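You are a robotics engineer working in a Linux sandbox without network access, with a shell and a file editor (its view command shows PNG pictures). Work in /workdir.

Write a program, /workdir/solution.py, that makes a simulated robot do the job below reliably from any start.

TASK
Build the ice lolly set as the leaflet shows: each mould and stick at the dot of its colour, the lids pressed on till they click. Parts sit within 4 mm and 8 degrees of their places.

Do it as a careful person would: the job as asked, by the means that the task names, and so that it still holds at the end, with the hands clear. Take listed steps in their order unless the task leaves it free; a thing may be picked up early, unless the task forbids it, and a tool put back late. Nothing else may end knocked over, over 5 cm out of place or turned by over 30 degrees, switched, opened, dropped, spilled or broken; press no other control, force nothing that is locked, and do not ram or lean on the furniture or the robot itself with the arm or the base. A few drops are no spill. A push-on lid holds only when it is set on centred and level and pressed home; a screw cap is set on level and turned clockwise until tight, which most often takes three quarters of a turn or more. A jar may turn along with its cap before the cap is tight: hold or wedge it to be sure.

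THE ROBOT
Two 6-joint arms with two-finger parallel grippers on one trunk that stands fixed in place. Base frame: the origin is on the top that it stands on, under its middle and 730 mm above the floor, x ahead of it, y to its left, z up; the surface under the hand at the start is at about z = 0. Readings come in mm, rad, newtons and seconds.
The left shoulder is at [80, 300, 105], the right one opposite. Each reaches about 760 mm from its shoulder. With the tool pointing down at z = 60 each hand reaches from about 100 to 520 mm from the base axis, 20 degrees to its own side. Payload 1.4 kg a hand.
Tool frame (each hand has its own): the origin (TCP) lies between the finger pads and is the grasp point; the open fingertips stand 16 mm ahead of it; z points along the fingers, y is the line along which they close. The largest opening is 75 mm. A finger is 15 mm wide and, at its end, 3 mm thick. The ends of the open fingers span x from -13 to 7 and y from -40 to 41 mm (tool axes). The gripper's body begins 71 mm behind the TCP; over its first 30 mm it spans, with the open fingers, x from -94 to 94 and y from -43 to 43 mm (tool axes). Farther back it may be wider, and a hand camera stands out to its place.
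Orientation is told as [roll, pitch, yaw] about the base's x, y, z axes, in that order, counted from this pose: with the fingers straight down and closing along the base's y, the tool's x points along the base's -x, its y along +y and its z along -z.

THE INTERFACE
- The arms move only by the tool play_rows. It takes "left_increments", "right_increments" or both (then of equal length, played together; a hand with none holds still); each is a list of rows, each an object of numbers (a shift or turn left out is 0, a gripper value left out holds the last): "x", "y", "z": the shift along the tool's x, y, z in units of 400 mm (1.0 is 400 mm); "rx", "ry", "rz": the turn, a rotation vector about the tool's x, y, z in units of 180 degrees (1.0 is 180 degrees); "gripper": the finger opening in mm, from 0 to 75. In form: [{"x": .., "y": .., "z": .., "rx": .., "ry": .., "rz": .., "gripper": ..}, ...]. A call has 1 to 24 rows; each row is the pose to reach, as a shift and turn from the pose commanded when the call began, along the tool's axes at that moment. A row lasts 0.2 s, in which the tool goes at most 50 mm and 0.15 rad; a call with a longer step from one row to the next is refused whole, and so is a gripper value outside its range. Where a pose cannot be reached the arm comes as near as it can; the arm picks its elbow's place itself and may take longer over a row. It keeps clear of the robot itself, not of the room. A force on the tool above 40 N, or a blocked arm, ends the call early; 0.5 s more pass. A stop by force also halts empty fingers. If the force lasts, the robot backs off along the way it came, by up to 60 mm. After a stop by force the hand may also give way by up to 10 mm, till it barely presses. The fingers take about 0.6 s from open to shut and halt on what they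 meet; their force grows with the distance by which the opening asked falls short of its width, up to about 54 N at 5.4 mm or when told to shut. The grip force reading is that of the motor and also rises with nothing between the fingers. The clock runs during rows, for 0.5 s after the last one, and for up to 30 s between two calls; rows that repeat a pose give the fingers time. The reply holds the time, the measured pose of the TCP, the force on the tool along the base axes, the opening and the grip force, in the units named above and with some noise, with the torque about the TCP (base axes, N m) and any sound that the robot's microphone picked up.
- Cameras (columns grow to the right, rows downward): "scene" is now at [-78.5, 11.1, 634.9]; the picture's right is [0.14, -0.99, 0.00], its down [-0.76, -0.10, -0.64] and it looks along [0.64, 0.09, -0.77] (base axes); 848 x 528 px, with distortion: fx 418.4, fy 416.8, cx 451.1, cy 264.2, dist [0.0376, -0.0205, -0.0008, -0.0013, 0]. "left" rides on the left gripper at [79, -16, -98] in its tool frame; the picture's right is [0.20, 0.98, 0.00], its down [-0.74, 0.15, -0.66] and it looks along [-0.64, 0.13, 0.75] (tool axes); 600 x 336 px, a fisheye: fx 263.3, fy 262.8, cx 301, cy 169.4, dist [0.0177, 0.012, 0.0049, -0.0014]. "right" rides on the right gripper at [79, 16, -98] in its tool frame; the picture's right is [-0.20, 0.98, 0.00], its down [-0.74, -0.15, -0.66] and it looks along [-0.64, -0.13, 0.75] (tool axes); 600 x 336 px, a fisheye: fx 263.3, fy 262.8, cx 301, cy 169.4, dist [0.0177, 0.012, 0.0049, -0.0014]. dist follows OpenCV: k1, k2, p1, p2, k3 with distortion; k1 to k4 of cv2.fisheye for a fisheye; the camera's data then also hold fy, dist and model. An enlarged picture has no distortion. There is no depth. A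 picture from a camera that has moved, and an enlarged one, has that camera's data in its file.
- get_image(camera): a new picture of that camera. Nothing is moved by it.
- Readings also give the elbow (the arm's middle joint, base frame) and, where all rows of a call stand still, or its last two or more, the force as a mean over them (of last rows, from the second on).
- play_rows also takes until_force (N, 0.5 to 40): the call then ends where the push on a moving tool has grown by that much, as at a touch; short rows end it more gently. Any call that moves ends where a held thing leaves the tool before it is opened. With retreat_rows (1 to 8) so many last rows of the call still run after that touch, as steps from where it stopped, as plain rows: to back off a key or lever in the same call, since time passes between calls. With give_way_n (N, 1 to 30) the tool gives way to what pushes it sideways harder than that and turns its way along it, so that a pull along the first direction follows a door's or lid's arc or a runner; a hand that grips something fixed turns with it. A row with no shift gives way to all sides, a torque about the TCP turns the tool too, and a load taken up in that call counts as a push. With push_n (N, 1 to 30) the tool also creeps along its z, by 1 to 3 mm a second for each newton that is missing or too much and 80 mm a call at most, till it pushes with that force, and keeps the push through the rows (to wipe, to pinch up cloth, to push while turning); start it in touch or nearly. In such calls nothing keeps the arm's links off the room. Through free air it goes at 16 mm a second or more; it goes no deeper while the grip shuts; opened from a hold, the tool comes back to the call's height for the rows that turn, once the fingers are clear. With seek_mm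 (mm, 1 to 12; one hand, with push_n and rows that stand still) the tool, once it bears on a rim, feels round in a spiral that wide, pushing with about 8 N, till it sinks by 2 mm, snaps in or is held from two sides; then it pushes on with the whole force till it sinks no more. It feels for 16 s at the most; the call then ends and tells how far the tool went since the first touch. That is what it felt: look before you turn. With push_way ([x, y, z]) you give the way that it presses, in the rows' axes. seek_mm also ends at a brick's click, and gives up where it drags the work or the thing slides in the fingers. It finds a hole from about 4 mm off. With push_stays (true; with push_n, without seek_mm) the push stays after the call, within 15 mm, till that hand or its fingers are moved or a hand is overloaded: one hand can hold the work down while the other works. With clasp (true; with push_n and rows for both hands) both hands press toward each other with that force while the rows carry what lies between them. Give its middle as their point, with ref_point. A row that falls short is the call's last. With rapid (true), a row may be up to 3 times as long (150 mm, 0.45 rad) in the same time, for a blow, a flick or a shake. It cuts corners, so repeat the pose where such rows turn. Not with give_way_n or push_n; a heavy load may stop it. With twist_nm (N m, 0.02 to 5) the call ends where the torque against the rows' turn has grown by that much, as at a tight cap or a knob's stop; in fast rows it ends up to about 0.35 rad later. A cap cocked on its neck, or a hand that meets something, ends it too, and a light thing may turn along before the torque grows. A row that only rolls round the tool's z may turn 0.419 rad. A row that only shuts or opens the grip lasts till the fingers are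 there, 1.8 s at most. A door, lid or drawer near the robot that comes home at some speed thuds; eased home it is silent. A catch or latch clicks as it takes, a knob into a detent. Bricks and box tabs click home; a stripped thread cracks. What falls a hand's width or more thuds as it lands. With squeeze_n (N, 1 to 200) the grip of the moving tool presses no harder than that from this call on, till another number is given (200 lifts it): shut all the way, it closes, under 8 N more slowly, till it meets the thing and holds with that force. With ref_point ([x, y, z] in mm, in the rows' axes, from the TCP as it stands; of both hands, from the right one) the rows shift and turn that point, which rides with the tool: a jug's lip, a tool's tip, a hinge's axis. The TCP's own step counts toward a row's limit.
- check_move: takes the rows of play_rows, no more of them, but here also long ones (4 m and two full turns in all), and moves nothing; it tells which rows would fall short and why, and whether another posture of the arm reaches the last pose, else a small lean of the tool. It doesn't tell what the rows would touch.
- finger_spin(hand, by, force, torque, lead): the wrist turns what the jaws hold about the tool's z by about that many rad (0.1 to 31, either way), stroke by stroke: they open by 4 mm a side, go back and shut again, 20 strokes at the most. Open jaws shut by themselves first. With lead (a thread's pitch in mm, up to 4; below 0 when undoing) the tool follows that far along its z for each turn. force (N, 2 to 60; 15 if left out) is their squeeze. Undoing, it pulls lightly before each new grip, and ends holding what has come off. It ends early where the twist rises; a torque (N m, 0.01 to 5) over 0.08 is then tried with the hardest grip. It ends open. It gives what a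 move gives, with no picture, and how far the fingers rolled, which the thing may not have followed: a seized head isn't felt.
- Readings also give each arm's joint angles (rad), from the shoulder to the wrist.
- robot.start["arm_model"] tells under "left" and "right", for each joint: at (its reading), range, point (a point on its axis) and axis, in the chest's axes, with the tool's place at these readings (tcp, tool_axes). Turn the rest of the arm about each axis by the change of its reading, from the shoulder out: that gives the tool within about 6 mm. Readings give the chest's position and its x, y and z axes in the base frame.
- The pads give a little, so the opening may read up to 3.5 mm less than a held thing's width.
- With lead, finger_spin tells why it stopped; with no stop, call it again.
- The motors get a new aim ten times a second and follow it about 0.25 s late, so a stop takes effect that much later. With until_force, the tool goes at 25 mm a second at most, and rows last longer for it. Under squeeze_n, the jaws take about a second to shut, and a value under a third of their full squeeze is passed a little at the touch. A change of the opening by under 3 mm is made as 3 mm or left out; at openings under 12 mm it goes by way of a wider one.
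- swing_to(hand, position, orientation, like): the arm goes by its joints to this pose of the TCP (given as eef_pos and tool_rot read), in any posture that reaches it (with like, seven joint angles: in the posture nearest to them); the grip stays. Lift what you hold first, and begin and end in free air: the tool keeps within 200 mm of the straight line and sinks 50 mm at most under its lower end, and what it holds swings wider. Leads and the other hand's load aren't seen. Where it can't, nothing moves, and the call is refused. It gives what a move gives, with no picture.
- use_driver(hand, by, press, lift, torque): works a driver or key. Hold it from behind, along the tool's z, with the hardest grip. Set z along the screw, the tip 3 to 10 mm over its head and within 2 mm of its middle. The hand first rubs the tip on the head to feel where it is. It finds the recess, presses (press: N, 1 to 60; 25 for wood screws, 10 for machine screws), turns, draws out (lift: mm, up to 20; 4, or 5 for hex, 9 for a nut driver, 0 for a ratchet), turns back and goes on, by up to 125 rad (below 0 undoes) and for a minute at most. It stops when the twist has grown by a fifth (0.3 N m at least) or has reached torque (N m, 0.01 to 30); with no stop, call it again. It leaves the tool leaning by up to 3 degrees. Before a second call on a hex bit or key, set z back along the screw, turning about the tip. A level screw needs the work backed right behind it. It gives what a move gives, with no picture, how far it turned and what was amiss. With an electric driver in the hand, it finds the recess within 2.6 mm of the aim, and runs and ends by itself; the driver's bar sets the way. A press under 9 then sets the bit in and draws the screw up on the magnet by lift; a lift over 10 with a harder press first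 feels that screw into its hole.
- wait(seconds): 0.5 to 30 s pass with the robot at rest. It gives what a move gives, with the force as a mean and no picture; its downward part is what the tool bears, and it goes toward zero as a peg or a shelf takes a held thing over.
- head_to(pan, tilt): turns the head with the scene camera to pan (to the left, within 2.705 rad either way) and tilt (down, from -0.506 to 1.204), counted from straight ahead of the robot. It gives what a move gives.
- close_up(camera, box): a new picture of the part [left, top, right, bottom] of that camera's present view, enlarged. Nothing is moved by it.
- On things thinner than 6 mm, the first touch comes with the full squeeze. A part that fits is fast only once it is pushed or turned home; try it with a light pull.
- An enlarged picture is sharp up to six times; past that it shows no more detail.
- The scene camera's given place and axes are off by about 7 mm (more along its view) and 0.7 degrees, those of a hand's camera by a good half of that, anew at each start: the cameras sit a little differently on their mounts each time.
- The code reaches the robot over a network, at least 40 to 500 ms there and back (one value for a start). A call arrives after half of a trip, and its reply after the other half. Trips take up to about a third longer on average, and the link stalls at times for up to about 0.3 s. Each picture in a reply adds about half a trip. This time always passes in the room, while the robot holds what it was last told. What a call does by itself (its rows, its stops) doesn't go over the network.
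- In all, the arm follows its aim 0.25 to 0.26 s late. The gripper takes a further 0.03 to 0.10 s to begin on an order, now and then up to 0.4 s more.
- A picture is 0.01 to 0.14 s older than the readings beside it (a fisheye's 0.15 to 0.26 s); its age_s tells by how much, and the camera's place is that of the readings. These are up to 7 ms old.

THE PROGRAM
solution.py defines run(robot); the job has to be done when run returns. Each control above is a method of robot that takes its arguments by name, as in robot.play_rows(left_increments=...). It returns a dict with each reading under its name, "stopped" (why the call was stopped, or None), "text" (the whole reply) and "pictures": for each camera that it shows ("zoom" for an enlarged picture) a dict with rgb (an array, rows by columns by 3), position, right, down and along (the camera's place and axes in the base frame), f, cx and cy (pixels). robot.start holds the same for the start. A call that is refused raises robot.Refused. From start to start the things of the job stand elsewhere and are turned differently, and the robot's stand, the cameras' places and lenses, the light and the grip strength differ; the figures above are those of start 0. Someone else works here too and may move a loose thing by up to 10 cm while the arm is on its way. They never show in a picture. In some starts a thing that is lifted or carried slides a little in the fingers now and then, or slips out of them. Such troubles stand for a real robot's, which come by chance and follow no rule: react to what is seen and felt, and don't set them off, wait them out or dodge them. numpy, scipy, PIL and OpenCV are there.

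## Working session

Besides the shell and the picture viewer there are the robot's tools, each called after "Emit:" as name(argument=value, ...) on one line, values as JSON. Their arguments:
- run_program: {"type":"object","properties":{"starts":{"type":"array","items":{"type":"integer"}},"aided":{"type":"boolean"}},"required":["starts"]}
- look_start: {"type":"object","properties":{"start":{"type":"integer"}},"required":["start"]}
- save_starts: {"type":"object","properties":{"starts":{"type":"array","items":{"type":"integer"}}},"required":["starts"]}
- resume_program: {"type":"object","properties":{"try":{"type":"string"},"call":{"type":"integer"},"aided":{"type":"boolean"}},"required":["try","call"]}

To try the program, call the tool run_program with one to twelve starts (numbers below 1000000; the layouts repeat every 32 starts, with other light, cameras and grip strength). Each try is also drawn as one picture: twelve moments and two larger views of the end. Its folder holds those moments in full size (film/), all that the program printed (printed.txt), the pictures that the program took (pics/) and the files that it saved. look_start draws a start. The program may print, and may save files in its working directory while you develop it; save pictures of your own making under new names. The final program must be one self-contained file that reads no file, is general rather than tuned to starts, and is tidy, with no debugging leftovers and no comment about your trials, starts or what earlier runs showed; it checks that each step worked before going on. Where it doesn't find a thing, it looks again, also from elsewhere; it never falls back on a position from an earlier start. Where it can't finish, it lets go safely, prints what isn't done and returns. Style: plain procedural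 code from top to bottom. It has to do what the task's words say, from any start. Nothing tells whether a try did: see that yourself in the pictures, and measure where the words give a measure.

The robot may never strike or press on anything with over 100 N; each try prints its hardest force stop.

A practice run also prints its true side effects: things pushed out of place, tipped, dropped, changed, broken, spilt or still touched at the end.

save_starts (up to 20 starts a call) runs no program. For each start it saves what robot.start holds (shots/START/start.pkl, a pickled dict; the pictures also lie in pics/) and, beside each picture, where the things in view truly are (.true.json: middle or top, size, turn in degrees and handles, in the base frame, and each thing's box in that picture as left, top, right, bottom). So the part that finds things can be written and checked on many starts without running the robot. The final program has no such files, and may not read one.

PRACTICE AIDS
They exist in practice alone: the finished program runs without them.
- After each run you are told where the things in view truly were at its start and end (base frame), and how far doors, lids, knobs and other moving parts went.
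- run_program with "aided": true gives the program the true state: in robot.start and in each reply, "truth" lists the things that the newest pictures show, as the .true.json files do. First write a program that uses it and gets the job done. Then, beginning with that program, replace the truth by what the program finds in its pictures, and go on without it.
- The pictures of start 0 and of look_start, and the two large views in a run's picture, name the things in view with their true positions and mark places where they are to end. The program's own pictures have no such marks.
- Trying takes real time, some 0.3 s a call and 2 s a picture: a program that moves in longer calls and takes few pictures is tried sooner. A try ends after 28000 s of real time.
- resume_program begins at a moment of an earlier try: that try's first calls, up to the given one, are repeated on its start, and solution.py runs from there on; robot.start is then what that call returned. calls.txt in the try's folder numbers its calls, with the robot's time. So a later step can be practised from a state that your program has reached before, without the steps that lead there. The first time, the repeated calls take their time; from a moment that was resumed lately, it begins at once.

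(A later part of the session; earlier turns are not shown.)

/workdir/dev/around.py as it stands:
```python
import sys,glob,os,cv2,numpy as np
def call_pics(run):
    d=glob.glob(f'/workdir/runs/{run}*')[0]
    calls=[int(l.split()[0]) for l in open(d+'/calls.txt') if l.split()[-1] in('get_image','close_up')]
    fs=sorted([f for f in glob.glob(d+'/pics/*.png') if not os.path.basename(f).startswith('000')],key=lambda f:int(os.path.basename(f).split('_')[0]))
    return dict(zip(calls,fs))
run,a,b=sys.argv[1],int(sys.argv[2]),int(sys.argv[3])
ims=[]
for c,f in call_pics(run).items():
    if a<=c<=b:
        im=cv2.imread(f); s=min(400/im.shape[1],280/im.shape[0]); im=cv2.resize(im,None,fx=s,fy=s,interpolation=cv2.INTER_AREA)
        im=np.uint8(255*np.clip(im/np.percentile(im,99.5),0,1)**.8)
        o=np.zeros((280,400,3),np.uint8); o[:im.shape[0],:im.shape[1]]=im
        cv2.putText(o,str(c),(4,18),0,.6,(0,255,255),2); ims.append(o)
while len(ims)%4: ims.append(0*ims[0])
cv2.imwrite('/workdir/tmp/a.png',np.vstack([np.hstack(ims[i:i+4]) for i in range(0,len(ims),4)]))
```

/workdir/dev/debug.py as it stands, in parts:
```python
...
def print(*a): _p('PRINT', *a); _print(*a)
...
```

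View /workdir/tmp/a.png

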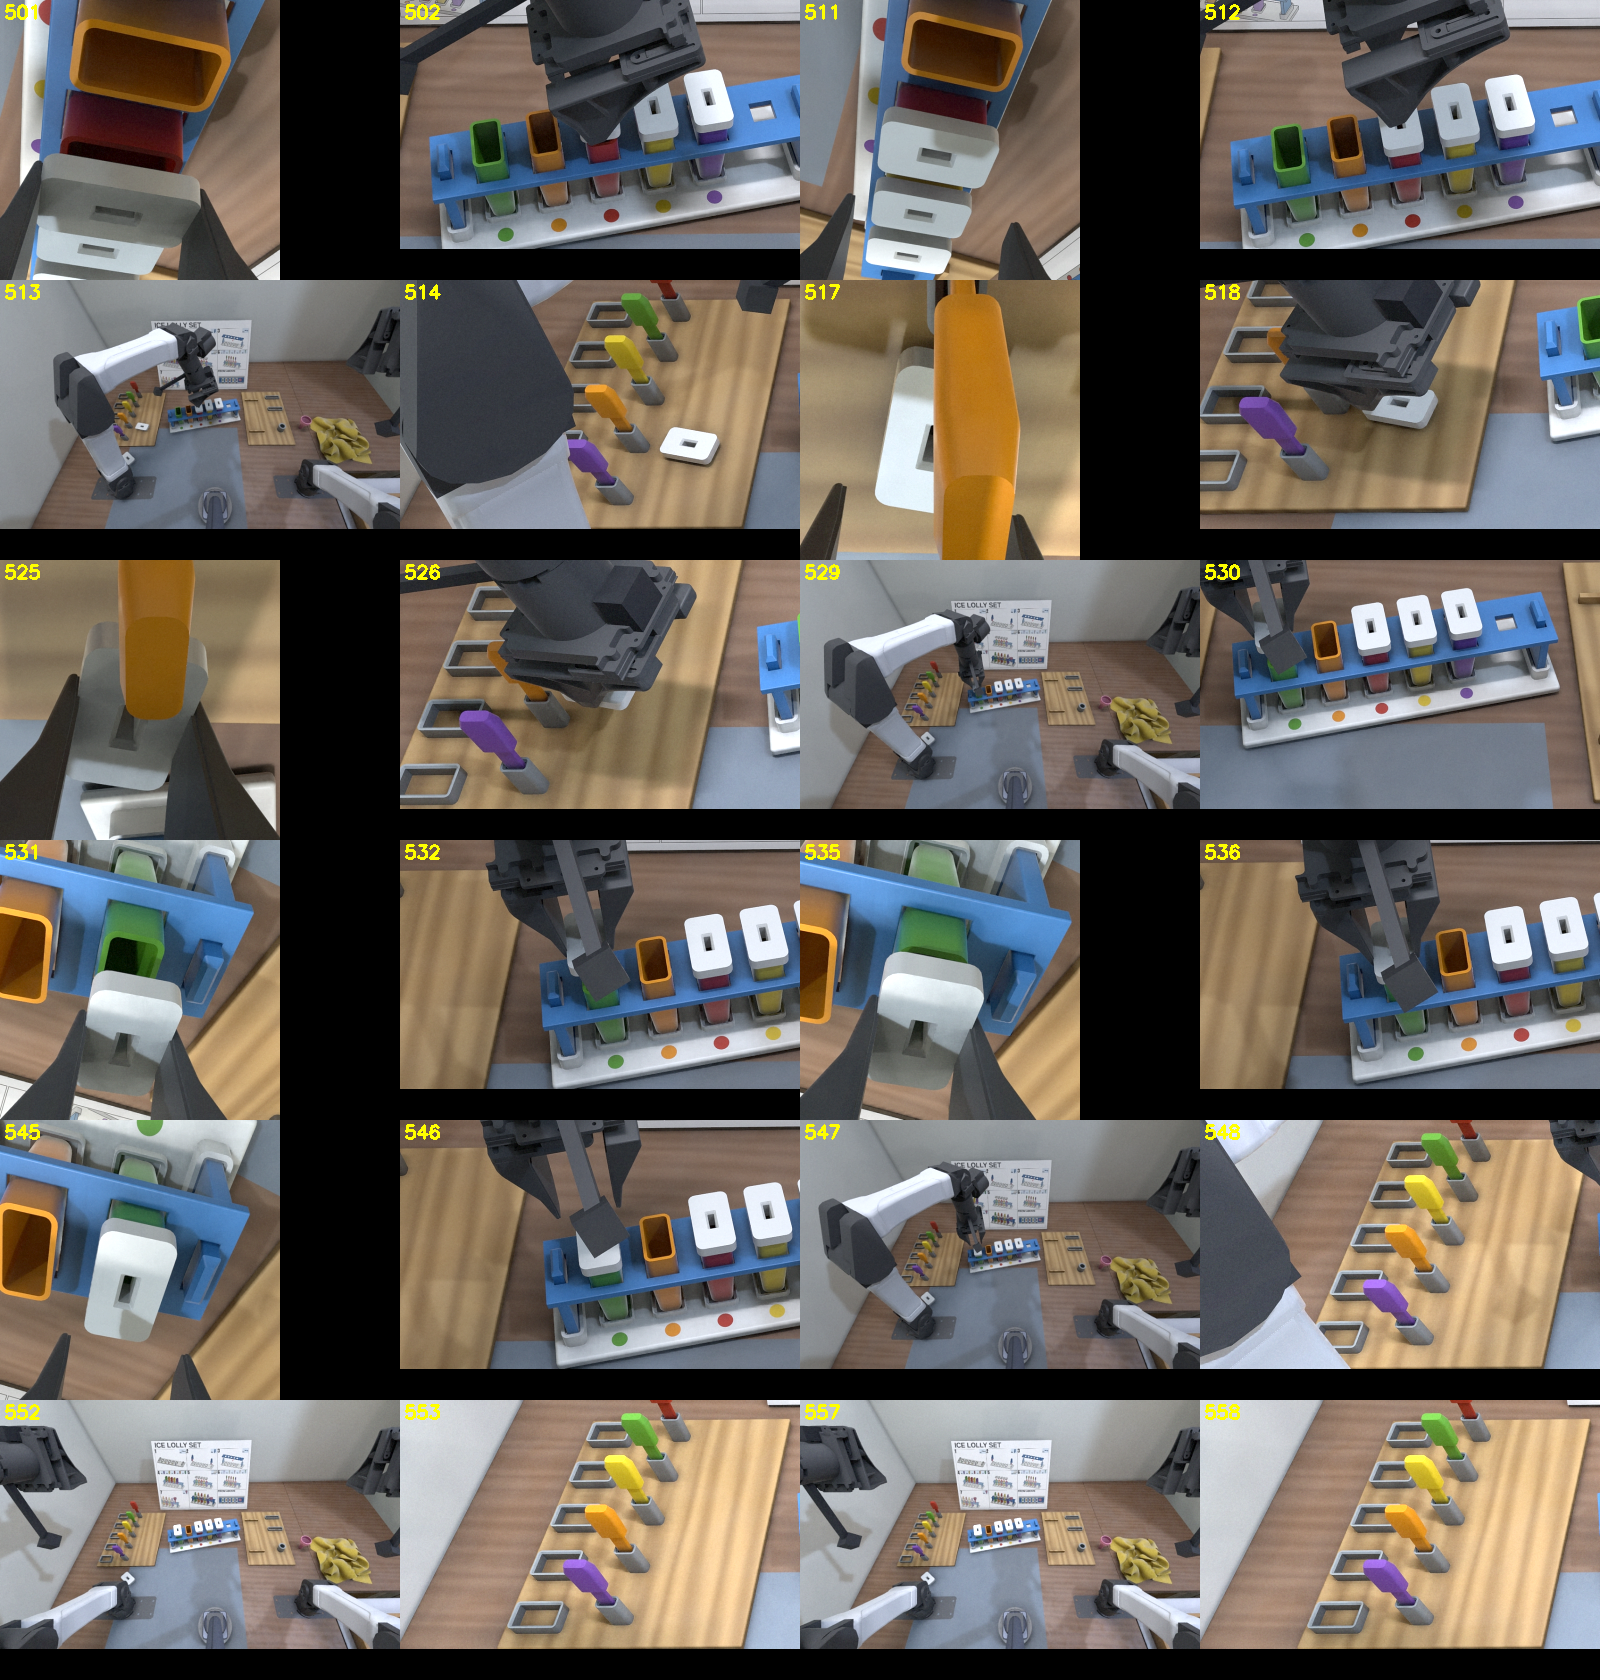

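```bash
cd /workdir && a=$(awk '$2>150{print $1; exit}' runs/070_start257/calls.txt); b=$(awk '$2>262{print $1; exit}' runs/070_start257/calls.txt); echo $a $b; awk '$2>150 && $2<310' runs/070_start257/calls.txt | tr '\n' ';'; python3 dev/around.py 070_start257 $a $b
```

```text
83 181
83 150.7 s play_rows;84 151.9 s wait;85 152.1 s get_image;86 159.1 s play_rows;87 161.9 s play_rows;88 163.1 s wait;89 163.3 s get_image;90 169.4 s play_rows;91 169.6 s get_image;92 169.9 s close_up;93 170.4 s get_image;94 170.7 s close_up;95 174.6 s play_rows;96 175.5 s play_rows;97 175.7 s close_up;98 176.0 s close_up;99 177.2 s play_rows;100 178.5 s play_rows;101 180.1 s play_rows;102 182.2 s play_rows;103 182.3 s close_up;104 182.6 s close_up;105 187.1 s play_rows;106 187.3 s get_image;107 187.7 s close_up;108 188.1 s close_up;109 188.4 s close_up;110 189.6 s play_rows;111 190.4 s play_rows;112 190.6 s close_up;113 190.9 s close_up;114 192.1 s play_rows;115 193.0 s play_rows;116 193.9 s play_rows;117 194.8 s play_rows;118 195.9 s play_rows;119 196.8 s play_rows;120 198.0 s play_rows;121 199.7 s play_rows;122 199.9 s close_up;123 200.2 s close_up;124 200.6 s get_image;125 200.9 s close_up;126 206.9 s play_rows;127 208.0 s play_rows;128 208.2 s close_up;129 208.5 s close_up;130 209.7 s play_rows;131 211.0 s play_rows;132 212.5 s play_rows;133 214.6 s play_rows;134 214.8 s close_up;135 215.1 s close_up;136 220.0 s play_rows;137 220.2 s get_image;138 220.6 s close_up;139 221.1 s close_up;140 221.4 s close_up;141 222.6 s play_rows;142 223.4 s play_rows;143 224.3 s play_rows;144 225.2 s play_rows;145 225.4 s close_up;146 225.7 s close_up;147 226.8 s play_rows;148 227.7 s play_rows;149 228.6 s play_rows;150 229.6 s play_rows;151 230.7 s play_rows;152 231.5 s play_rows;153 232.8 s play_rows;154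 234.5 s play_rows;155 234.7 s close_up;156 235.0 s close_up;157 235.4 s get_image;158 235.7 s close_up;159 238.7 s play_rows;160 239.8 s play_rows;161 240.0 s close_up;162 240.3 s close_up;163 241.6 s play_rows;164 242.9 s play_rows;165 243.8 s play_rows;166 245.3 s play_rows;167 247.4 s play_rows;168 247.6 s close_up;169 247.8 s close_up;170 249.7 s play_rows;171 251.4 s wait;172 252.3 s swing_to;173 255.8 s play_rows;174 256.0 s get_image;175 256.3 s get_image;176 256.7 s close_up;177 257.1 s close_up;178 257.4 s get_image;179 257.7 s close_up;180 258.7 s close_up;181 263.3 s play_rows;182 264.2 s play_rows;183 264.4 s close_up;184 264.6 s close_up;185 265.9 s play_rows;186 267.2 s play_rows;187 268.7 s play_rows;188 270.8 s play_rows;189 270.9 s close_up;190 271.2 s close_up;191 276.1 s play_rows;192 276.3 s get_image;193 276.7 s close_up;194 277.1 s close_up;195 277.4 s close_up;196 278.6 s play_rows;197 279.6 s play_rows;198 280.5 s play_rows;199 281.4 s play_rows;200 282.3 s play_rows;201 282.5 s close_up;202 282.8 s close_up;203 284.1 s play_rows;204 285.0 s play_rows;205 285.9 s play_rows;206 286.8 s play_rows;207 287.7 s play_rows;208 288.6 s play_rows;209 289.7 s play_rows;210 290.6 s play_rows;211 291.8 s play_rows;212 293.5 s play_rows;213 293.7 s close_up;214 294.0 s close_up;215 294.4 s get_image;216 294.7 s close_up;217 299.7 s play_rows;218 300.6 s swing_to;219 303.7 s play_rows;220 304.6 s play_rows;221 304.8 s close_up;222 305.1 s close_up;223 306.3 s play_rows;224 307.6 s play_rows;225 309.1 s play_rows;
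```

View /workdir/tmp/a.png

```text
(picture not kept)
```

```bash
cd /workdir && python3 - <<'E'
import ast,re,collections
s=open('solution.py').read(); t=ast.parse(s)
names=collections.Counter(n.id for n in ast.walk(t) if isinstance(n,ast.Name) and isinstance(n.ctx,ast.Load))
for n in t.body:
    if isinstance(n,(ast.FunctionDef,ast.ClassDef)) and not names[n.name]: print('unused def',n.name)
    if isinstance(n,ast.Assign):
        for x in ast.walk(n):
            if isinstance(x,ast.Name) and isinstance(x.ctx,ast.Store) and not names[x.id]: print('unused const',x.id)
    if isinstance(n,(ast.Import,ast.ImportFrom)):
        for a in n.names:
            if not names[(a.asname or a.name).split('.')[0]]: print('unused import',a.name)
for f in ast.walk(t):
    if isinstance(f,ast.FunctionDef):
        loads={x.id for x in ast.walk(f) if isinstance(x,ast.Name) and isinstance(x.ctx,ast.Load)}
        for a in f.args.args:
            if a.arg not in loads: print('unused arg',f.name,a.arg)
        for x in ast.walk(f):
            if isinstance(x,ast.Name) and isinstance(x.ctx,ast.Store) and x.id not in loads and x.id!='_': print('unused local',f.name,x.id)
print(max(map(len,s.splitlines())))
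E
grep -n -i "open(\|imwrite\|truth\|pickle\|debug\|trial\|start [0-9]" solution.py; sed -n 1,520p solution.py
```

```text
unused def leaning
unused def run
128
823:    trials = []
831:                    trials.append((len(found) - distance / 100, base_under(row)))
832:    return max(trials, key=lambda trial: trial[0])[1] if trials else None
842:    told, trials = view.T, []
848:        trials.append((base.support - 8 * abs(nearer), found[0][::way], base, view.T))
849:    _, job.dots, job.base, job.scene_T = max(trials, key=lambda trial: trial[0])
943:    trials = [thing("stick tray", "grey", T) for T in starts]
944:    view = close_view(job, "scene", np.vstack([corners_of(tray) for tray in trials]))
945:    for tray in trials:
947:    tray = max(trials, key=lambda tray: tray.support - gap_between(tray.T, starts[0])[0])
983:            trials = []
999:                trials.append((score, item))
1000:            trials.sort(key=lambda trial: -trial[0])
1001:            for score, item in trials:
1004:    found.sort(key=lambda trial: -trial[0])
1050:        trials = guesses(view, colour, kinds, known, place, floor, ways)
1051:        for item in trials:
1053:        for best in sorted(trials, key=lambda item: -item.support)[:2]:
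1059:        if not trials or any(surely_seen(item) or tilt > 10 for item in found):
1237:    trials = []
1244:        trials.append(((wanted - gaps).max(), way, gaps))
1245:        if trials[-1][0] <= 0:
1247:    _, way, gaps = min(trials, key=lambda trial: trial[0])
1698:            best = max(best, (item.support, item.match, item.seen, item.T), key=lambda trial: trial[0])
1967:        trials = []
1970:            trials.append((costs[k] + min(plan_for(job, item, x, False).cost, 7), k))
1972:        if trials:
1973:            return poses[min(trials)[1]]
"""Builds the ice lolly set: end frames, deck, moulds, lids, sticks and filler, in the leaflet's order.

Every thing has a small shape model whose edges are fitted to the pictures. The stand's base also
serves to calibrate the scene camera and both arms. Lengths are in mm, angles in rad, and a pose is
a 4 x 4 matrix in the robot's base frame.
"""
from contextlib import suppress
from itertools import product
from types import SimpleNamespace as Record

import cv2
import numpy as np
from numpy.linalg import inv, norm
from scipy.optimize import least_squares

# ---------------------------------------------------------------- poses

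DEG = np.pi / 180
X, Y, Z = np.eye(3)


def pose(place=(0, 0, 0), turn=(0, 0, 0)):
    """The pose at this place, turned by this rotation vector."""
    out = np.eye(4)
    out[:3, :3] = cv2.Rodrigues(np.array(turn, float))[0]
    out[:3, 3] = place
    return out


def spin(axis, angle):
    """The turn about an axis; for many angles, many turns."""
    cross = np.zeros((4, 4))
    cross[:3, :3] = np.cross(np.eye(3), axis)
    angle = np.asarray(angle, float)[..., None, None]
    return np.eye(4) + np.sin(angle) * cross + (1 - np.cos(angle)) * (cross @ cross)


def slide(axis, distance):
    """The shift along an axis; for many distances, many shifts."""
    return np.eye(4) + np.asarray(distance, float)[..., None, None] * (pose(axis) - np.eye(4))


def raised(T, height):
    return slide(Z, height) @ T


def turn_of(T):
    """The rotation vector of a pose."""
    return cv2.Rodrigues(np.ascontiguousarray(T[:3, :3]))[0].ravel()


def carry(T, points):
    return np.asarray(points, float) @ T[:3, :3].T + T[:3, 3]


def placed(T, balls):
    """Balls (x, y, z, radius) carried to a pose, or to each of many."""
    places = balls[:, :3] @ np.swapaxes(T[..., :3, :3], -1, -2) + T[..., None, :3, 3]
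    return np.concatenate([places, np.broadcast_to(balls[:, 3:], places.shape[:-1] + (1,))], -1)


def unit(v):
    return v / (norm(v, axis=-1, keepdims=True) + 1e-12)


def nudge(frame, step):
    """The motion that shifts and turns by the six numbers of step, along the axes of frame."""
    return frame @ pose(step[:3], step[3:]) @ inv(frame)


def offset(frame, motion):
    """The six numbers of a motion along the axes of frame: the inverse of nudge."""
    local = inv(frame) @ motion @ frame
    return np.r_[local[:3, 3], turn_of(local)]


def blend(A, B, share):
    """The pose at this share of the straight way from A to B."""
    out = A @ pose(turn=turn_of(inv(A) @ B) * share)
    out[:3, 3] = A[:3, 3] + (B[:3, 3] - A[:3, 3]) * share
    return out


def gap_between(A, B):
    """Distance and angle between two poses."""
    return norm(A[:3, 3] - B[:3, 3]), norm(turn_of(inv(A) @ B))


def heading(v):
    return np.arctan2(v[..., 1], v[..., 0])


def spread(shift, rise, tilt, yaw):
    """How far a pose may be off: sideways and up in mm, in tilt and yaw in degrees."""
    return np.array([shift, shift, rise, tilt * DEG, tilt * DEG, yaw * DEG])


# ---------------------------------------------------------------- shapes

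def oblong(z, width, length, radius=0.0, at=(0, 0), steps=3):
    """A level ring of points: a rectangle with rounded corners."""
    points = []
    for k, (sx, sy) in enumerate([(1, 1), (-1, 1), (-1, -1), (1, -1)]):
        for a in (k + np.arange(steps + 1) / max(steps, 1)) * np.pi / 2:
            points.append([at[0] + sx * (width / 2 - radius) + radius * np.cos(a),
                           at[1] + sy * (length / 2 - radius) + radius * np.sin(a), z])
    return np.array(points)


def square(z, width, length, at=(0, 0)):
    return oblong(z, width, length, 0, at, 0)


def circle(z, diameter, at=(0, 0), count=24):
    a = np.arange(count) * 2 * np.pi / count
    return np.stack([at[0] + diameter / 2 * np.cos(a), at[1] + diameter / 2 * np.sin(a), np.full(count, z)], 1)


def loft(rings, first=-Z, last=Z, caps=(True, True)):
    """A skin over rings, as edges (both ends, normals to the left and right) and triangles.

    first and last are the normals of the faces that adjoin the first and the last ring.
    """
    here = np.array(rings, float)
    onward = np.roll(here, -1, 1)
    count = here.shape[1]
    sides = unit(np.cross(onward[1:] - here[:-1], here[1:] - onward[:-1]))
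    normals = np.concatenate([np.tile(first, (1, count, 1)), sides, np.tile(last, (1, count, 1))])
    edges = [np.stack([here, onward, normals[1:], normals[:-1]], 2),
             np.stack([here[:-1], here[1:], np.roll(sides, 1, 1), sides], 2)]
    faces = [np.stack([here[:-1], onward[:-1], onward[1:]], 2), np.stack([here[:-1], onward[1:], here[1:]], 2)]
    for capped, ring in zip(caps, (here[0][::-1], here[-1])):
        if capped:
            faces.append(np.stack([np.tile(ring[0], (count - 2, 1)), ring[1:-1], ring[2:]], 1))
    return np.concatenate([e.reshape(-1, 4, 3) for e in edges]), np.concatenate([f.reshape(-1, 3, 3) for f in faces])


def boss(rings):
    """A hollow wall that stands on a level face."""
    return loft(rings, first=Z, caps=(False, False))


def block(low, high, width, length, x=0, y=0):
    return loft([square(low, width, length, (x, y)), square(high, width, length, (x, y))])


def filling(box):
    """A block that hides what lies behind it, but has no edges to look for."""
    edges, faces = block(*box)
    return edges[:0], faces


def balls_in(middle, half):
    """Balls (x, y, z, radius) that fill a box."""
    radius = half.min()
    counts = np.ceil(2 * (half - radius) / max(1.6 * radius, 9)).astype(int) + 1
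    grid = np.meshgrid(*[np.linspace(radius - h, h - radius, min(n, 24)) for h, n in zip(half, counts)])
    return np.c_[np.stack(grid, -1).reshape(-1, 3) + middle, np.full(grid[0].size, max(radius, 1.3 * radius - 3.6))]


def shape(boxes, solids=None, trims=()):
    """Boxes (low, high, width, length, x, y) to keep clear of, and the skins that pictures show.

    The solids make the silhouette; the trims add detail to them.
    """
    solids = solids or [filling(box) for box in boxes]
    boxes = np.array([(tuple(box) + (0, 0))[:6] for box in boxes], float)
    middles, halves = np.c_[boxes[:, 4:], boxes[:, :2].mean(1)], np.c_[boxes[:, 2:4], boxes[:, 1] - boxes[:, 0]] / 2
    edges, faces = (np.concatenate(column) for column in zip(*solids, *trims))
    lumps = [np.unique(skin[1].reshape(-1, 3), axis=0) for skin in solids]
    low, high = (middles - halves).min(0), (middles + halves).max(0)
    return Record(edges=edges, faces=faces, lumps=lumps, corners=np.concatenate(lumps), middle=(low + high) / 2,
                  half=(high - low) / 2, radius=norm(high - low) / 2, box_middles=middles, box_halves=halves,
                  balls=np.concatenate([balls_in(*box) for box in zip(middles, halves)]))


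SEATS = [-100, -60, -20, 20, 60]     # along the base: the five moulds' rims, with the dots before them
SOCKETS = [-132, 132]
FILLER_SEAT = 102
DOT_ROW, PLATE, SHOULDER = -33, 12, 50
TRAY, RAILS, HOLDER, HOLDER_PITCH = 9, 21, 35, 54


def base_shape():
    arc = np.linspace(0.05, np.pi / 2, 4)
    edge = [(2.8 * (1 - np.cos(a)), 2.8 * np.sin(a)) for a in arc]
    edge += [(PLATE - z, r) for z, r in edge[::-1]]
    rim = [(PLATE, 25.7, 42.1, 3.6), (18, 25.7, 42.1, 3.6), (18, 23.5, 39.8, 2), (16, 19.6, 36, 0.5),
           (PLATE, 19.6, 36, 0.5)]
    socket = [(PLATE, 16.7, 64.7, 4.5), (26, 16.7, 64.7, 4.5), (26, 11.5, 59.5, 1.5), (24.5, 8.55, 56.55, 0.3),
              (PLATE, 8.55, 56.55, 0.3)]
    return shape([(0, PLATE, 296, 90), (PLATE, 18, 186, 42, -20, 0)] + [(PLATE, 26, 17, 65, x, 0) for x in SOCKETS],
                 [loft([oblong(z, 290.4 + 2 * r, 84.4 + 2 * r, r) for z, r in edge])],
                 [boss([oblong(*ring, (x, 0), 2) for ring in profile])
                  for profile, places in ((rim, SEATS), (socket, SOCKETS)) for x in places])


def deck_shape():
    holes = sorted([(x, 23.4, 41.5) for x in SEATS] + [(x, 9.5, 25.4) for x in SOCKETS] + [(FILLER_SEAT, 17.2, 17.2)])
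    ends = [-143] + [x + side * width / 2 for x, width, _ in holes for side in (-1, 1)] + [143]
    boxes = [(0, 6, b - a, 56, (a + b) / 2, 0) for a, b in zip(ends[::2], ends[1::2])]
    boxes += [(0, 6, width, 28 - length / 2, x, side * (14 + length / 4))
              for x, width, length in holes for side in (-1, 1)]
    walls = [loft([square(z, width, length, (x, 0)) for z in (6, 0)], Z, -Z, (False, False))
             for x, width, length in holes]
    return shape(boxes, trims=walls + [loft([square(z, 286, 56) for z in (0, 6)], caps=(False, False))])


def rounded(*rings):
    return loft([oblong(*ring) for ring in rings])


def turned(*rings):
    return loft([circle(*ring) for ring in rings])


SHAPES = {
    "base": base_shape(),
    "deck": deck_shape(),
    "frame": shape([(0, SHOULDER, 8, 56), (SHOULDER, 68, 8, 24)],
                   [block(0, SHOULDER, 8, 56),
                    loft([square(SHOULDER, 8, 24), square(65, 8, 24), square(68, 4.2, 20.2)], Z, caps=(False, True))]),
    "mould": shape([(0, 20, 19, 36), (20, 75, 22, 40)],
                   [rounded((0, 16, 33, 4), (44, 22, 40, 4.7), (75, 22, 40, 4.7), (75, 17.5, 35.5, 2.8),
                            (44, 17.5, 35.5, 2.8), (2.2, 12, 29, 2.5))]),
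    "lid": shape([(0, 6, 17, 35), (6, 15, 28, 48)],
                 [rounded((6, 28, 48, 5), (15, 28, 48, 5), (15, 8, 16, 0.3), (13, 4.6, 12.6, 0.2), (6.5, 4.6, 12.6, 0.2)),
                  rounded((5.5, 4.6, 12.6, 0.2), (0, 4.6, 12.6, 0.2), (0, 15, 33, 2), (2, 17, 35, 2.5), (6, 17, 35, 2.5))]),
    "stick": shape([(0, 60, 4, 12), (60, 98, 10, 24)],
                   [rounded((0, 2, 6, 0.9), (5, 3.9, 12, 1.1), (60, 3.9, 12, 1.1)),
                    rounded((60, 10, 22, 3), (67, 10, 24, 3), (90, 10, 24, 3), (98, 8, 18, 3))]),
    "filler": shape([(0, 34, 16, 16), (34, 46, 28, 28), (46, 64, 38, 24), (46, 64, 24, 38)],
                    [turned((0, 12.4), (12, 16), (34, 16)),
                     turned((34, 24), (52, 38), (64, 38), (64, 34), (52, 34), (38, 20))]),
    "dot": shape([(0, 0.1, 12, 12)], [loft([circle(0, 12, count=12)])]),
    # The tray of the sticks and moulds, from the middle stick's foot, and that of the deck, from the deck's.
    "stick tray": shape([(-TRAY, 0, 270, 220, 0, -5)]
                        + [(0, HOLDER, 11.5, 19.5, HOLDER_PITCH * k, 0) for k in range(-2, 3)]
                        + [(0, 12, 27, 44, HOLDER_PITCH * k, 74) for k in range(-2, 3)],
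                        [rounded(*[(z, *size, (HOLDER_PITCH * k, y), 2) for z in (0, height)]) for k in range(-2, 3)
                         for size, y, height in (((11, 19, 3), 0, 35.5), ((27, 44, 4), 74, 12))]),
    "deck tray": shape([(-21, -12, 270, 180, 0, -50), (-12, 0, 10, 66, -76, 0), (-12, 0, 10, 66, 76, 0),
                        (-12, -2, 14.5, 64, 30, -96), (-12, -2, 14.5, 64, 95, -96), (-12, 15, 27, 27, -66, -97)]),
    "leaflet": shape([(0, 303, 80, 424, 40, 0)], [block(0, 300, 2, 420, 1, 0)]),
    "wall": shape([(0, 1500, 200, 3000, 100, 0)]),
    "table": shape([(-100, 0, 3000, 3000)]),
    "trunk": shape([(0, 30, 110, 110), (0, 800, 70, 70, -20, 0), (0, 150, 100, 100, 60, 300), (0, 150, 100, 100, 60, -300)]),
}


def thing(kind, colour=None, T=None):
    return Record(kind=kind, colour=colour, shape=SHAPES[kind], T=T, sunk=-1, seat=None, shifts=0, match=0, seen=0, support=0)


def middle_of(item):
    return carry(item.T, item.shape.middle)


def corners_of(item):
    return carry(item.T, item.shape.corners)


# For each kind of part, in the leaflet's order: the ways it can rest and which of them are steady, the
# turns that leave it looking the same, the level of its foot in the stand, how deep it goes into its
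# seat and into a holder, the kind that it is set into, and where it can be held (place, line of the
# fingers, width), the best first.
UPRIGHT, HALF_TURN, UPSIDE_DOWN = np.eye(4), spin(Z, np.pi), spin(Y, np.pi)
ON_FACE, ON_EDGE = spin(Y, np.pi / 2), spin(X, np.pi / 2)
KINDS = {
    "frame": Record(rests=[UPRIGHT, ON_FACE, ON_EDGE], steady=[0, 1], same=[UPRIGHT, HALF_TURN],
                    level=PLATE, depth=14, sunk=10, host=None,
                    holds=[((0, 0, 58), Y, 24), ((0, 0, 57), X, 8), ((0, 0, 42), Y, 56), ((0, 0, 42), X, 8),
                           ((0, 0, 14), Y, 56), ((0, 0, 14), X, 8)]),
    "deck": Record(rests=[UPRIGHT, ON_EDGE], steady=[0], same=[UPRIGHT, pose((0, 0, 6), X * np.pi)],
                   level=PLATE + SHOULDER, depth=18, sunk=-1, host="frame",
                   holds=[((0, 0, 3), X, 16.6), ((0, 0, 3), Y, 56), ((-50, 0, 3), Y, 56), ((50, 0, 3), Y, 56)]),
    "mould": Record(rests=[UPRIGHT, spin(Y, 87 * DEG), spin(X, 86 * DEG), UPSIDE_DOWN], steady=[0, 1, 2, 3],
                    same=[UPRIGHT, HALF_TURN], level=PLATE, depth=56, sunk=12, host="deck",
                    holds=[((0, 0, z), line, min(width, foot + z / 7)) for z in (68, 57, 46, 35, 24, 13)
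                           for line, width, foot in ((Y, 40, 33), (X, 22, 16))]),
    "lid": Record(rests=[UPRIGHT, UPSIDE_DOWN, ON_FACE], steady=[0, 1], same=[UPRIGHT, HALF_TURN],
                  level=81, depth=6, sunk=-1, host="mould",
                  holds=[((0, 0, 10.5), Y, 48), ((0, 0, 10.5), X, 28), ((0, 0, 7.5), Z, 15)]),
    "stick": Record(rests=[UPRIGHT, spin(Y, 87.5 * DEG), spin(X, 85 * DEG)], steady=[1], same=[UPRIGHT, HALF_TURN],
                    level=36, depth=60, sunk=38, host="lid",
                    holds=[((0, 0, 81), Y, 24), ((0, 0, 81), X, 10), ((0, 0, 42), Y, 12), ((0, 0, 42), X, 4)]),
    "filler": Record(rests=[UPRIGHT, spin(Y, 77 * DEG), UPSIDE_DOWN], steady=[1, 2],
                     same=list(spin(Z, np.arange(18) * 20 * DEG)), level=34, depth=34, sunk=-1, host="deck",
                     holds=[((0, 0, z), spin(Z, a)[:3, 0], width) for z, width in ((58, 38), (23, 16))
                            for a in np.arange(6) * 30 * DEG]),
}


# ---------------------------------------------------------------- the arms

SIDE = {"left": 1, "right": -1}
FINGERS_DOWN = spin(Y, np.pi)
# Joints here: shoulder yaw, shoulder pitch, elbow, wrist pitch, wrist swing, wrist roll.
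JOINT_AXES = np.array([Z, Y, Y, Y, X, Z])
JOINT_PLACES = [pose((60, 0, 105)), pose((20, 0, 0)), pose((0, 0, 264), -Y * np.pi / 2),
                pose((245, 0, 60), -Y * np.pi / 2), pose((0, 0, -74)), pose()]
TOOL_PLACE = pose((-44, 0, -166.3), Y * np.pi)
JOINT_LOW = np.array([-2.0, -1.2, 0.45, -1.535, -1.4, -2.059])
JOINT_HIGH = np.array([2.0, 2.059, 2.7, 1.535, 1.4, 2.059])
STIFFNESS = np.array([80, 80, 80, 10, 10, 10.0])                  # N m a rad
PLAY = np.array([0.14, 0.03, 0.02, 0.04, 0.08, 0.05]) * DEG       # how far a link trails its motor
SAG = np.array([0, 0.05, 0.05, 0.35, 0.5, 0]) * DEG               # its bend for each N m of weight
FRICTION = np.array([0.25, 0.2, 0.15, 0.44, 0.5, 0.36]) * DEG     # how far a motor trails its command,
DRAG = np.array([0, 0.072, 0.068, 0.1, 0.1, 0]) * DEG             # and how much farther for each N m of weight
GUARDED = np.array([(-47, 0, -48, 85), (87, 0, -111, 38), (0, 0, 0, 25.0)])     # balls round the hand
LINK_MASSES = [(1, 1.2, (0, 0, 132)), (2, 1.0, (130, 0, 55)), (3, 0.45, (20, 0, -60)), (4, 0.4, (0, 0, -20)),
               (5, 0.6, (0, 0, -80))]


def link_poses(q, hand):
    """The poses of the six links and of the tool; q may hold many postures."""
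    T, links = pose(Y * 300 * SIDE[hand]), []
    for k in range(6):
        T = T @ JOINT_PLACES[k] @ spin(JOINT_AXES[k], q[..., k])
        links.append(T)
    return np.stack(links + [T @ TOOL_PLACE], -3)


def tool_pose(q, hand):
    return link_poses(q, hand)[..., 6, :, :]


def joints_for(T, hand):
    """The joint angles that put the tool at T; out of reach, the elbow's lies beyond its range."""
    wrist = T @ inv(TOOL_PLACE)
    place = wrist[..., :3, 3] - JOINT_PLACES[0][:3, 3] - Y * 300 * SIDE[hand]
    yaw = heading(place)
    M = spin(Z, -yaw) @ wrist
    pitch = np.arctan2(M[..., 0, 2], M[..., 2, 2])
    out, up = norm(place[..., :2], axis=-1) - 20 + 74 * np.sin(pitch), place[..., 2] + 74 * np.cos(pitch)
    forearm = np.hypot(245, 60)
    cosine = (out ** 2 + up ** 2 - 264 ** 2 - forearm ** 2) / (2 * 264 * forearm)
    bend = np.arccos(np.clip(cosine, -1, 1))
    shoulder = np.arctan2(out, up) - np.arctan2(forearm * np.sin(bend), 264 + forearm * np.cos(bend))
    elbow = bend + np.arctan2(60, 245) - np.maximum(cosine - 1, 0)
    return np.stack([yaw, shoulder, elbow, (pitch - shoulder - elbow) % (2 * np.pi) - np.pi,
                     np.arcsin(np.clip(-M[..., 1, 2], -1, 1)), np.arctan2(M[..., 1, 0], M[..., 1, 1])], -1)


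def joint_room(q):
    """How far the joints are from their nearest end."""
    return np.minimum(q - JOINT_LOW, JOINT_HIGH - q).min(-1)


def body_room(q):
    """How far the hand is from where the robot halts it, short of its own shoulder and upper arm, or the wrist from
    the shoulder's upright axis, beyond which the arm turns over."""
    links = link_poses(q, "left")
    gaps = [(inv(links[..., 0, :, :]) @ links[..., 5, :, :])[..., 0, 3] - 10]
    for k, low, high, radius in ((0, -105, -26, 66), (1, 0, 264, 30)):
        balls = placed(inv(links[..., k, :, :]) @ links[..., 6, :, :], GUARDED)
        balls[..., 2] -= np.clip(balls[..., 2], low, high)
        gaps.append((norm(balls[..., :3], axis=-1) - balls[..., 3] - radius).min(-1))
    return np.min(gaps, 0)


def room_at(q):
    """How far the arm can go on from this posture, in rad."""
    return np.minimum(joint_room(q), body_room(q) / 150)


def joint_torques(links, point, force):
    """The torques (N m) that a force at a point gives about the six joints."""
    axes = np.einsum("jab,jb->ja", links[:6, :3, :3], JOINT_AXES)
    return (np.cross(point - links[:6, :3, 3], force) * axes).sum(1) / 1000


def weight_torques(q, hand):
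    links = link_poses(q, hand)
    return sum(joint_torques(links, carry(links[k], at), -9.81 * mass * Z) * (np.arange(6) <= k)
               for k, mass, at in LINK_MASSES)


def sag_at(q, hand):
    return SAG * weight_torques(q, hand)


def link_angles(arm, T):
    """The angles at which the links truly stand when the tool is at T."""
    return joints_for(inv(arm.fix) @ T, arm.hand)


def motor_angles(arm, angles):
    """The readings at which the links stand at these angles, apart from the joints' play."""
    return angles - arm.zero - sag_at(angles, arm.hand)


def note_tool(arm, read):
    """Takes in a reading of the tool's pose, and works out where the arm truly is."""
    q = joints_for(read, arm.hand)
    arm.trail = np.clip(arm.trail - (q - arm.q), -PLAY, PLAY)
    arm.q = q
    arm.angles = q + arm.zero + arm.trail + sag_at(q, arm.hand)
    arm.T = arm.fix @ tool_pose(arm.angles, arm.hand)
    if arm.held is not None:
        arm.held.T = arm.T @ arm.grasp


def read_tool(reply, hand):
    roll, pitch, yaw = reply[hand + "_tool_rot"]
    return pose(reply[hand + "_eef_pos"], Z * yaw) @ spin(Y, pitch) @ spin(X, roll) @ FINGERS_DOWN


def camera_pose(picture):
    u, _, v = np.linalg.svd(np.array([picture["right"], picture["down"], picture["along"]]).T)
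    out = pose(picture["position"])
    out[:3, :3] = u @ v
    return out


def new_arm(start, hand):
    read = read_tool(start, hand)
    q, mount = joints_for(read, hand), inv(read) @ camera_pose(start["pictures"][hand])
    return Record(hand=hand, q=q, angles=q, command=q, T=read, opening=start[hand + "_opening"], zero=np.zeros(6),
                  trail=np.zeros(6), bias=np.zeros(6), stand=np.eye(4), fix=np.eye(4), told_mount=mount, mount=mount,
                  doubt=30, astray=False, held=None, grasp=None, width=0)


def leaning(place, yaw, tilt):
    """The tool at a place, its fingers leaning by tilt toward the heading yaw, the camera behind."""
    return pose(place, Z * yaw) @ spin(Y, -tilt) @ FINGERS_DOWN


def finger_shape(side):
    """A wedge whose pad lies at y = 0. Its sections: z, how far back it reaches along x, its thickness."""
    sections = [(-70, -96, 26), (-50, -96, 24), (-40, -66, 19), (-26, -46, 13), (-12, -31, 7), (-3, -22, 5),
                (5, -14, 4), (11, -8, 3.5), (16, -3, 3)]
    boxes = [(low[0], high[0], 7 - (low[1] + high[1]) / 2, low[2], 3.5 + (low[1] + high[1]) / 4, side * low[2] / 2)
             for low, high in zip(sections, sections[1:])]
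    rings = [square(z, 9 - back, thick + 1, ((7 + back) / 2, side * thick / 2)) for z, back, thick in sections]
    return shape(boxes, [loft(rings)])


for _side in (1, -1):
    SHAPES["finger", _side] = finger_shape(_side)
    SHAPES["palm", _side] = shape([(-89, -63, 102, 86, -44, 0), (-109, -85, 24, 32, -82, 0), (-200, -88, 60, 60, -43, 0),
                                   (-126, -110, 100, 16, 30, -10 * _side), (-127, -95, 31, 31, 87, -17 * _side)])
SHAPES["wrist"] = shape([(-106, -40, 130, 64, 34, 0), (-45, 35, 76, 85)])
SHAPES["forearm"] = shape([(20, 100, 300, 80, 120, 0)])
SHAPES["upper arm"] = shape([(0, 300, 66, 86)])


def hand_parts(arm, tool, opening):
    fingers = [thing(("finger", side), T=tool @ slide(Y, side * opening / 2)) for side in (1, -1)]
    return fingers + [thing(("palm", SIDE[arm.hand]), T=tool)]


def arm_parts(arm, links, opening):
    """The arm's parts as things, from the fingers up; links may hold many postures."""
    limbs = [thing(kind, T=links[..., k, :, :]) for k, kind in ((3, "wrist"), (2, "forearm"), (1, "upper arm"))]
    return hand_parts(arm, links[..., 6, :, :], opening) + limbs


def parts_now(arm):
    return arm_parts(arm, arm.fix @ link_poses(arm.angles, arm.hand), arm.opening)


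# ---------------------------------------------------------------- pictures

# For each colour: the middle and half width of its hues, and its least and greatest saturation.
COLOURS = {"red": (4, 12, 0.58, 2), "orange": (28.5, 8.5, 0.68, 2), "yellow": (47, 9.5, 0.62, 2),
           "green": (97, 30, 0.42, 2), "purple": (275, 27, 0.33, 2), "blue": (215, 14, 0.38, 2),
           "pink": (337, 22, 0.22, 0.7)}
LOLLIES = ["purple", "yellow", "red", "orange", "green"]


def likeness(image, colour, pale=False):
    """For each pixel, from 0 to 1, how much it is of this colour; with pale, also where gloss washes it out."""
    hue, saturation, value = np.moveaxis(cv2.cvtColor(image, cv2.COLOR_RGB2HSV), -1, 0)
    if colour == "grey" or colour == "white" and pale:
        return np.clip((0.38 - saturation) / 0.15, 0, 1) * np.clip(value / 0.15 - 1, 0, 1)
    if colour == "white":
        return np.clip((0.28 - saturation) / 0.18, 0, 1) * np.clip(value - 0.05, 0, 1)
    middle, width, least, most = COLOURS[colour]
    off = np.abs((hue - middle + 180) % 360 - 180)
    rich = saturation / (least + 0.15) if pale else (saturation - least) / 0.1 + 0.5
    return (np.clip((width - off) / (6 if pale else 3) + 0.5 + 0.3 * pale, 0, 1) * np.clip(rich, 0, 1)
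            * np.clip((most - saturation) / 0.1 + 0.5, 0, 1) * np.clip((value - 0.03) / 0.05, 0, 1))


def project(view, points):
    """The pixels of points that are given in the camera's axes."""
    lens, k = view.lens, view.lens.get("dist")
    if lens.get("model") == "fisheye":
        out = np.hypot(points[..., 0], points[..., 1]) + 1e-9
        angle = np.minimum(np.arctan2(out, points[..., 2]), 1.8)
        scale = angle * np.polyval(np.r_[k[::-1], 1], angle ** 2) / out
        x, y = points[..., 0] * scale, points[..., 1] * scale
    else:
        depth = np.maximum(points[..., 2], 1.0)
        x, y = points[..., 0] / depth, points[..., 1] / depth
        if k is not None:
            r2 = np.minimum(x * x + y * y, 2.5)
            scale = 1 + k[0] * r2 + k[1] * r2 ** 2 + k[4] * r2 ** 3
            x, y = (x * scale + 2 * k[2] * x * y + k[3] * (r2 + 2 * x * x),
                    y * scale + 2 * k[3] * x * y + k[2] * (r2 + 2 * y * y))
    return np.stack([lens["f"] * x + lens["cx"], lens.get("fy", lens["f"]) * y + lens["cy"]], -1)


def pixels(view, points):
    return project(view, carry(inv(view.T), points))


def in_picture(view, uv, border=4):
    rows, columns = view.image.shape[:2]
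    return (uv >= border).all(-1) & (uv[..., 0] < columns - border) & (uv[..., 1] < rows - border)


def colours_at(view, uv):
    uv = uv.astype(np.float32)
    return cv2.remap(view.image, uv[..., 0], uv[..., 1], cv2.INTER_LINEAR, borderMode=cv2.BORDER_REPLICATE)


def sight_line(view, uv):
    """The direction in which the camera sees a pixel, or each of many."""
```

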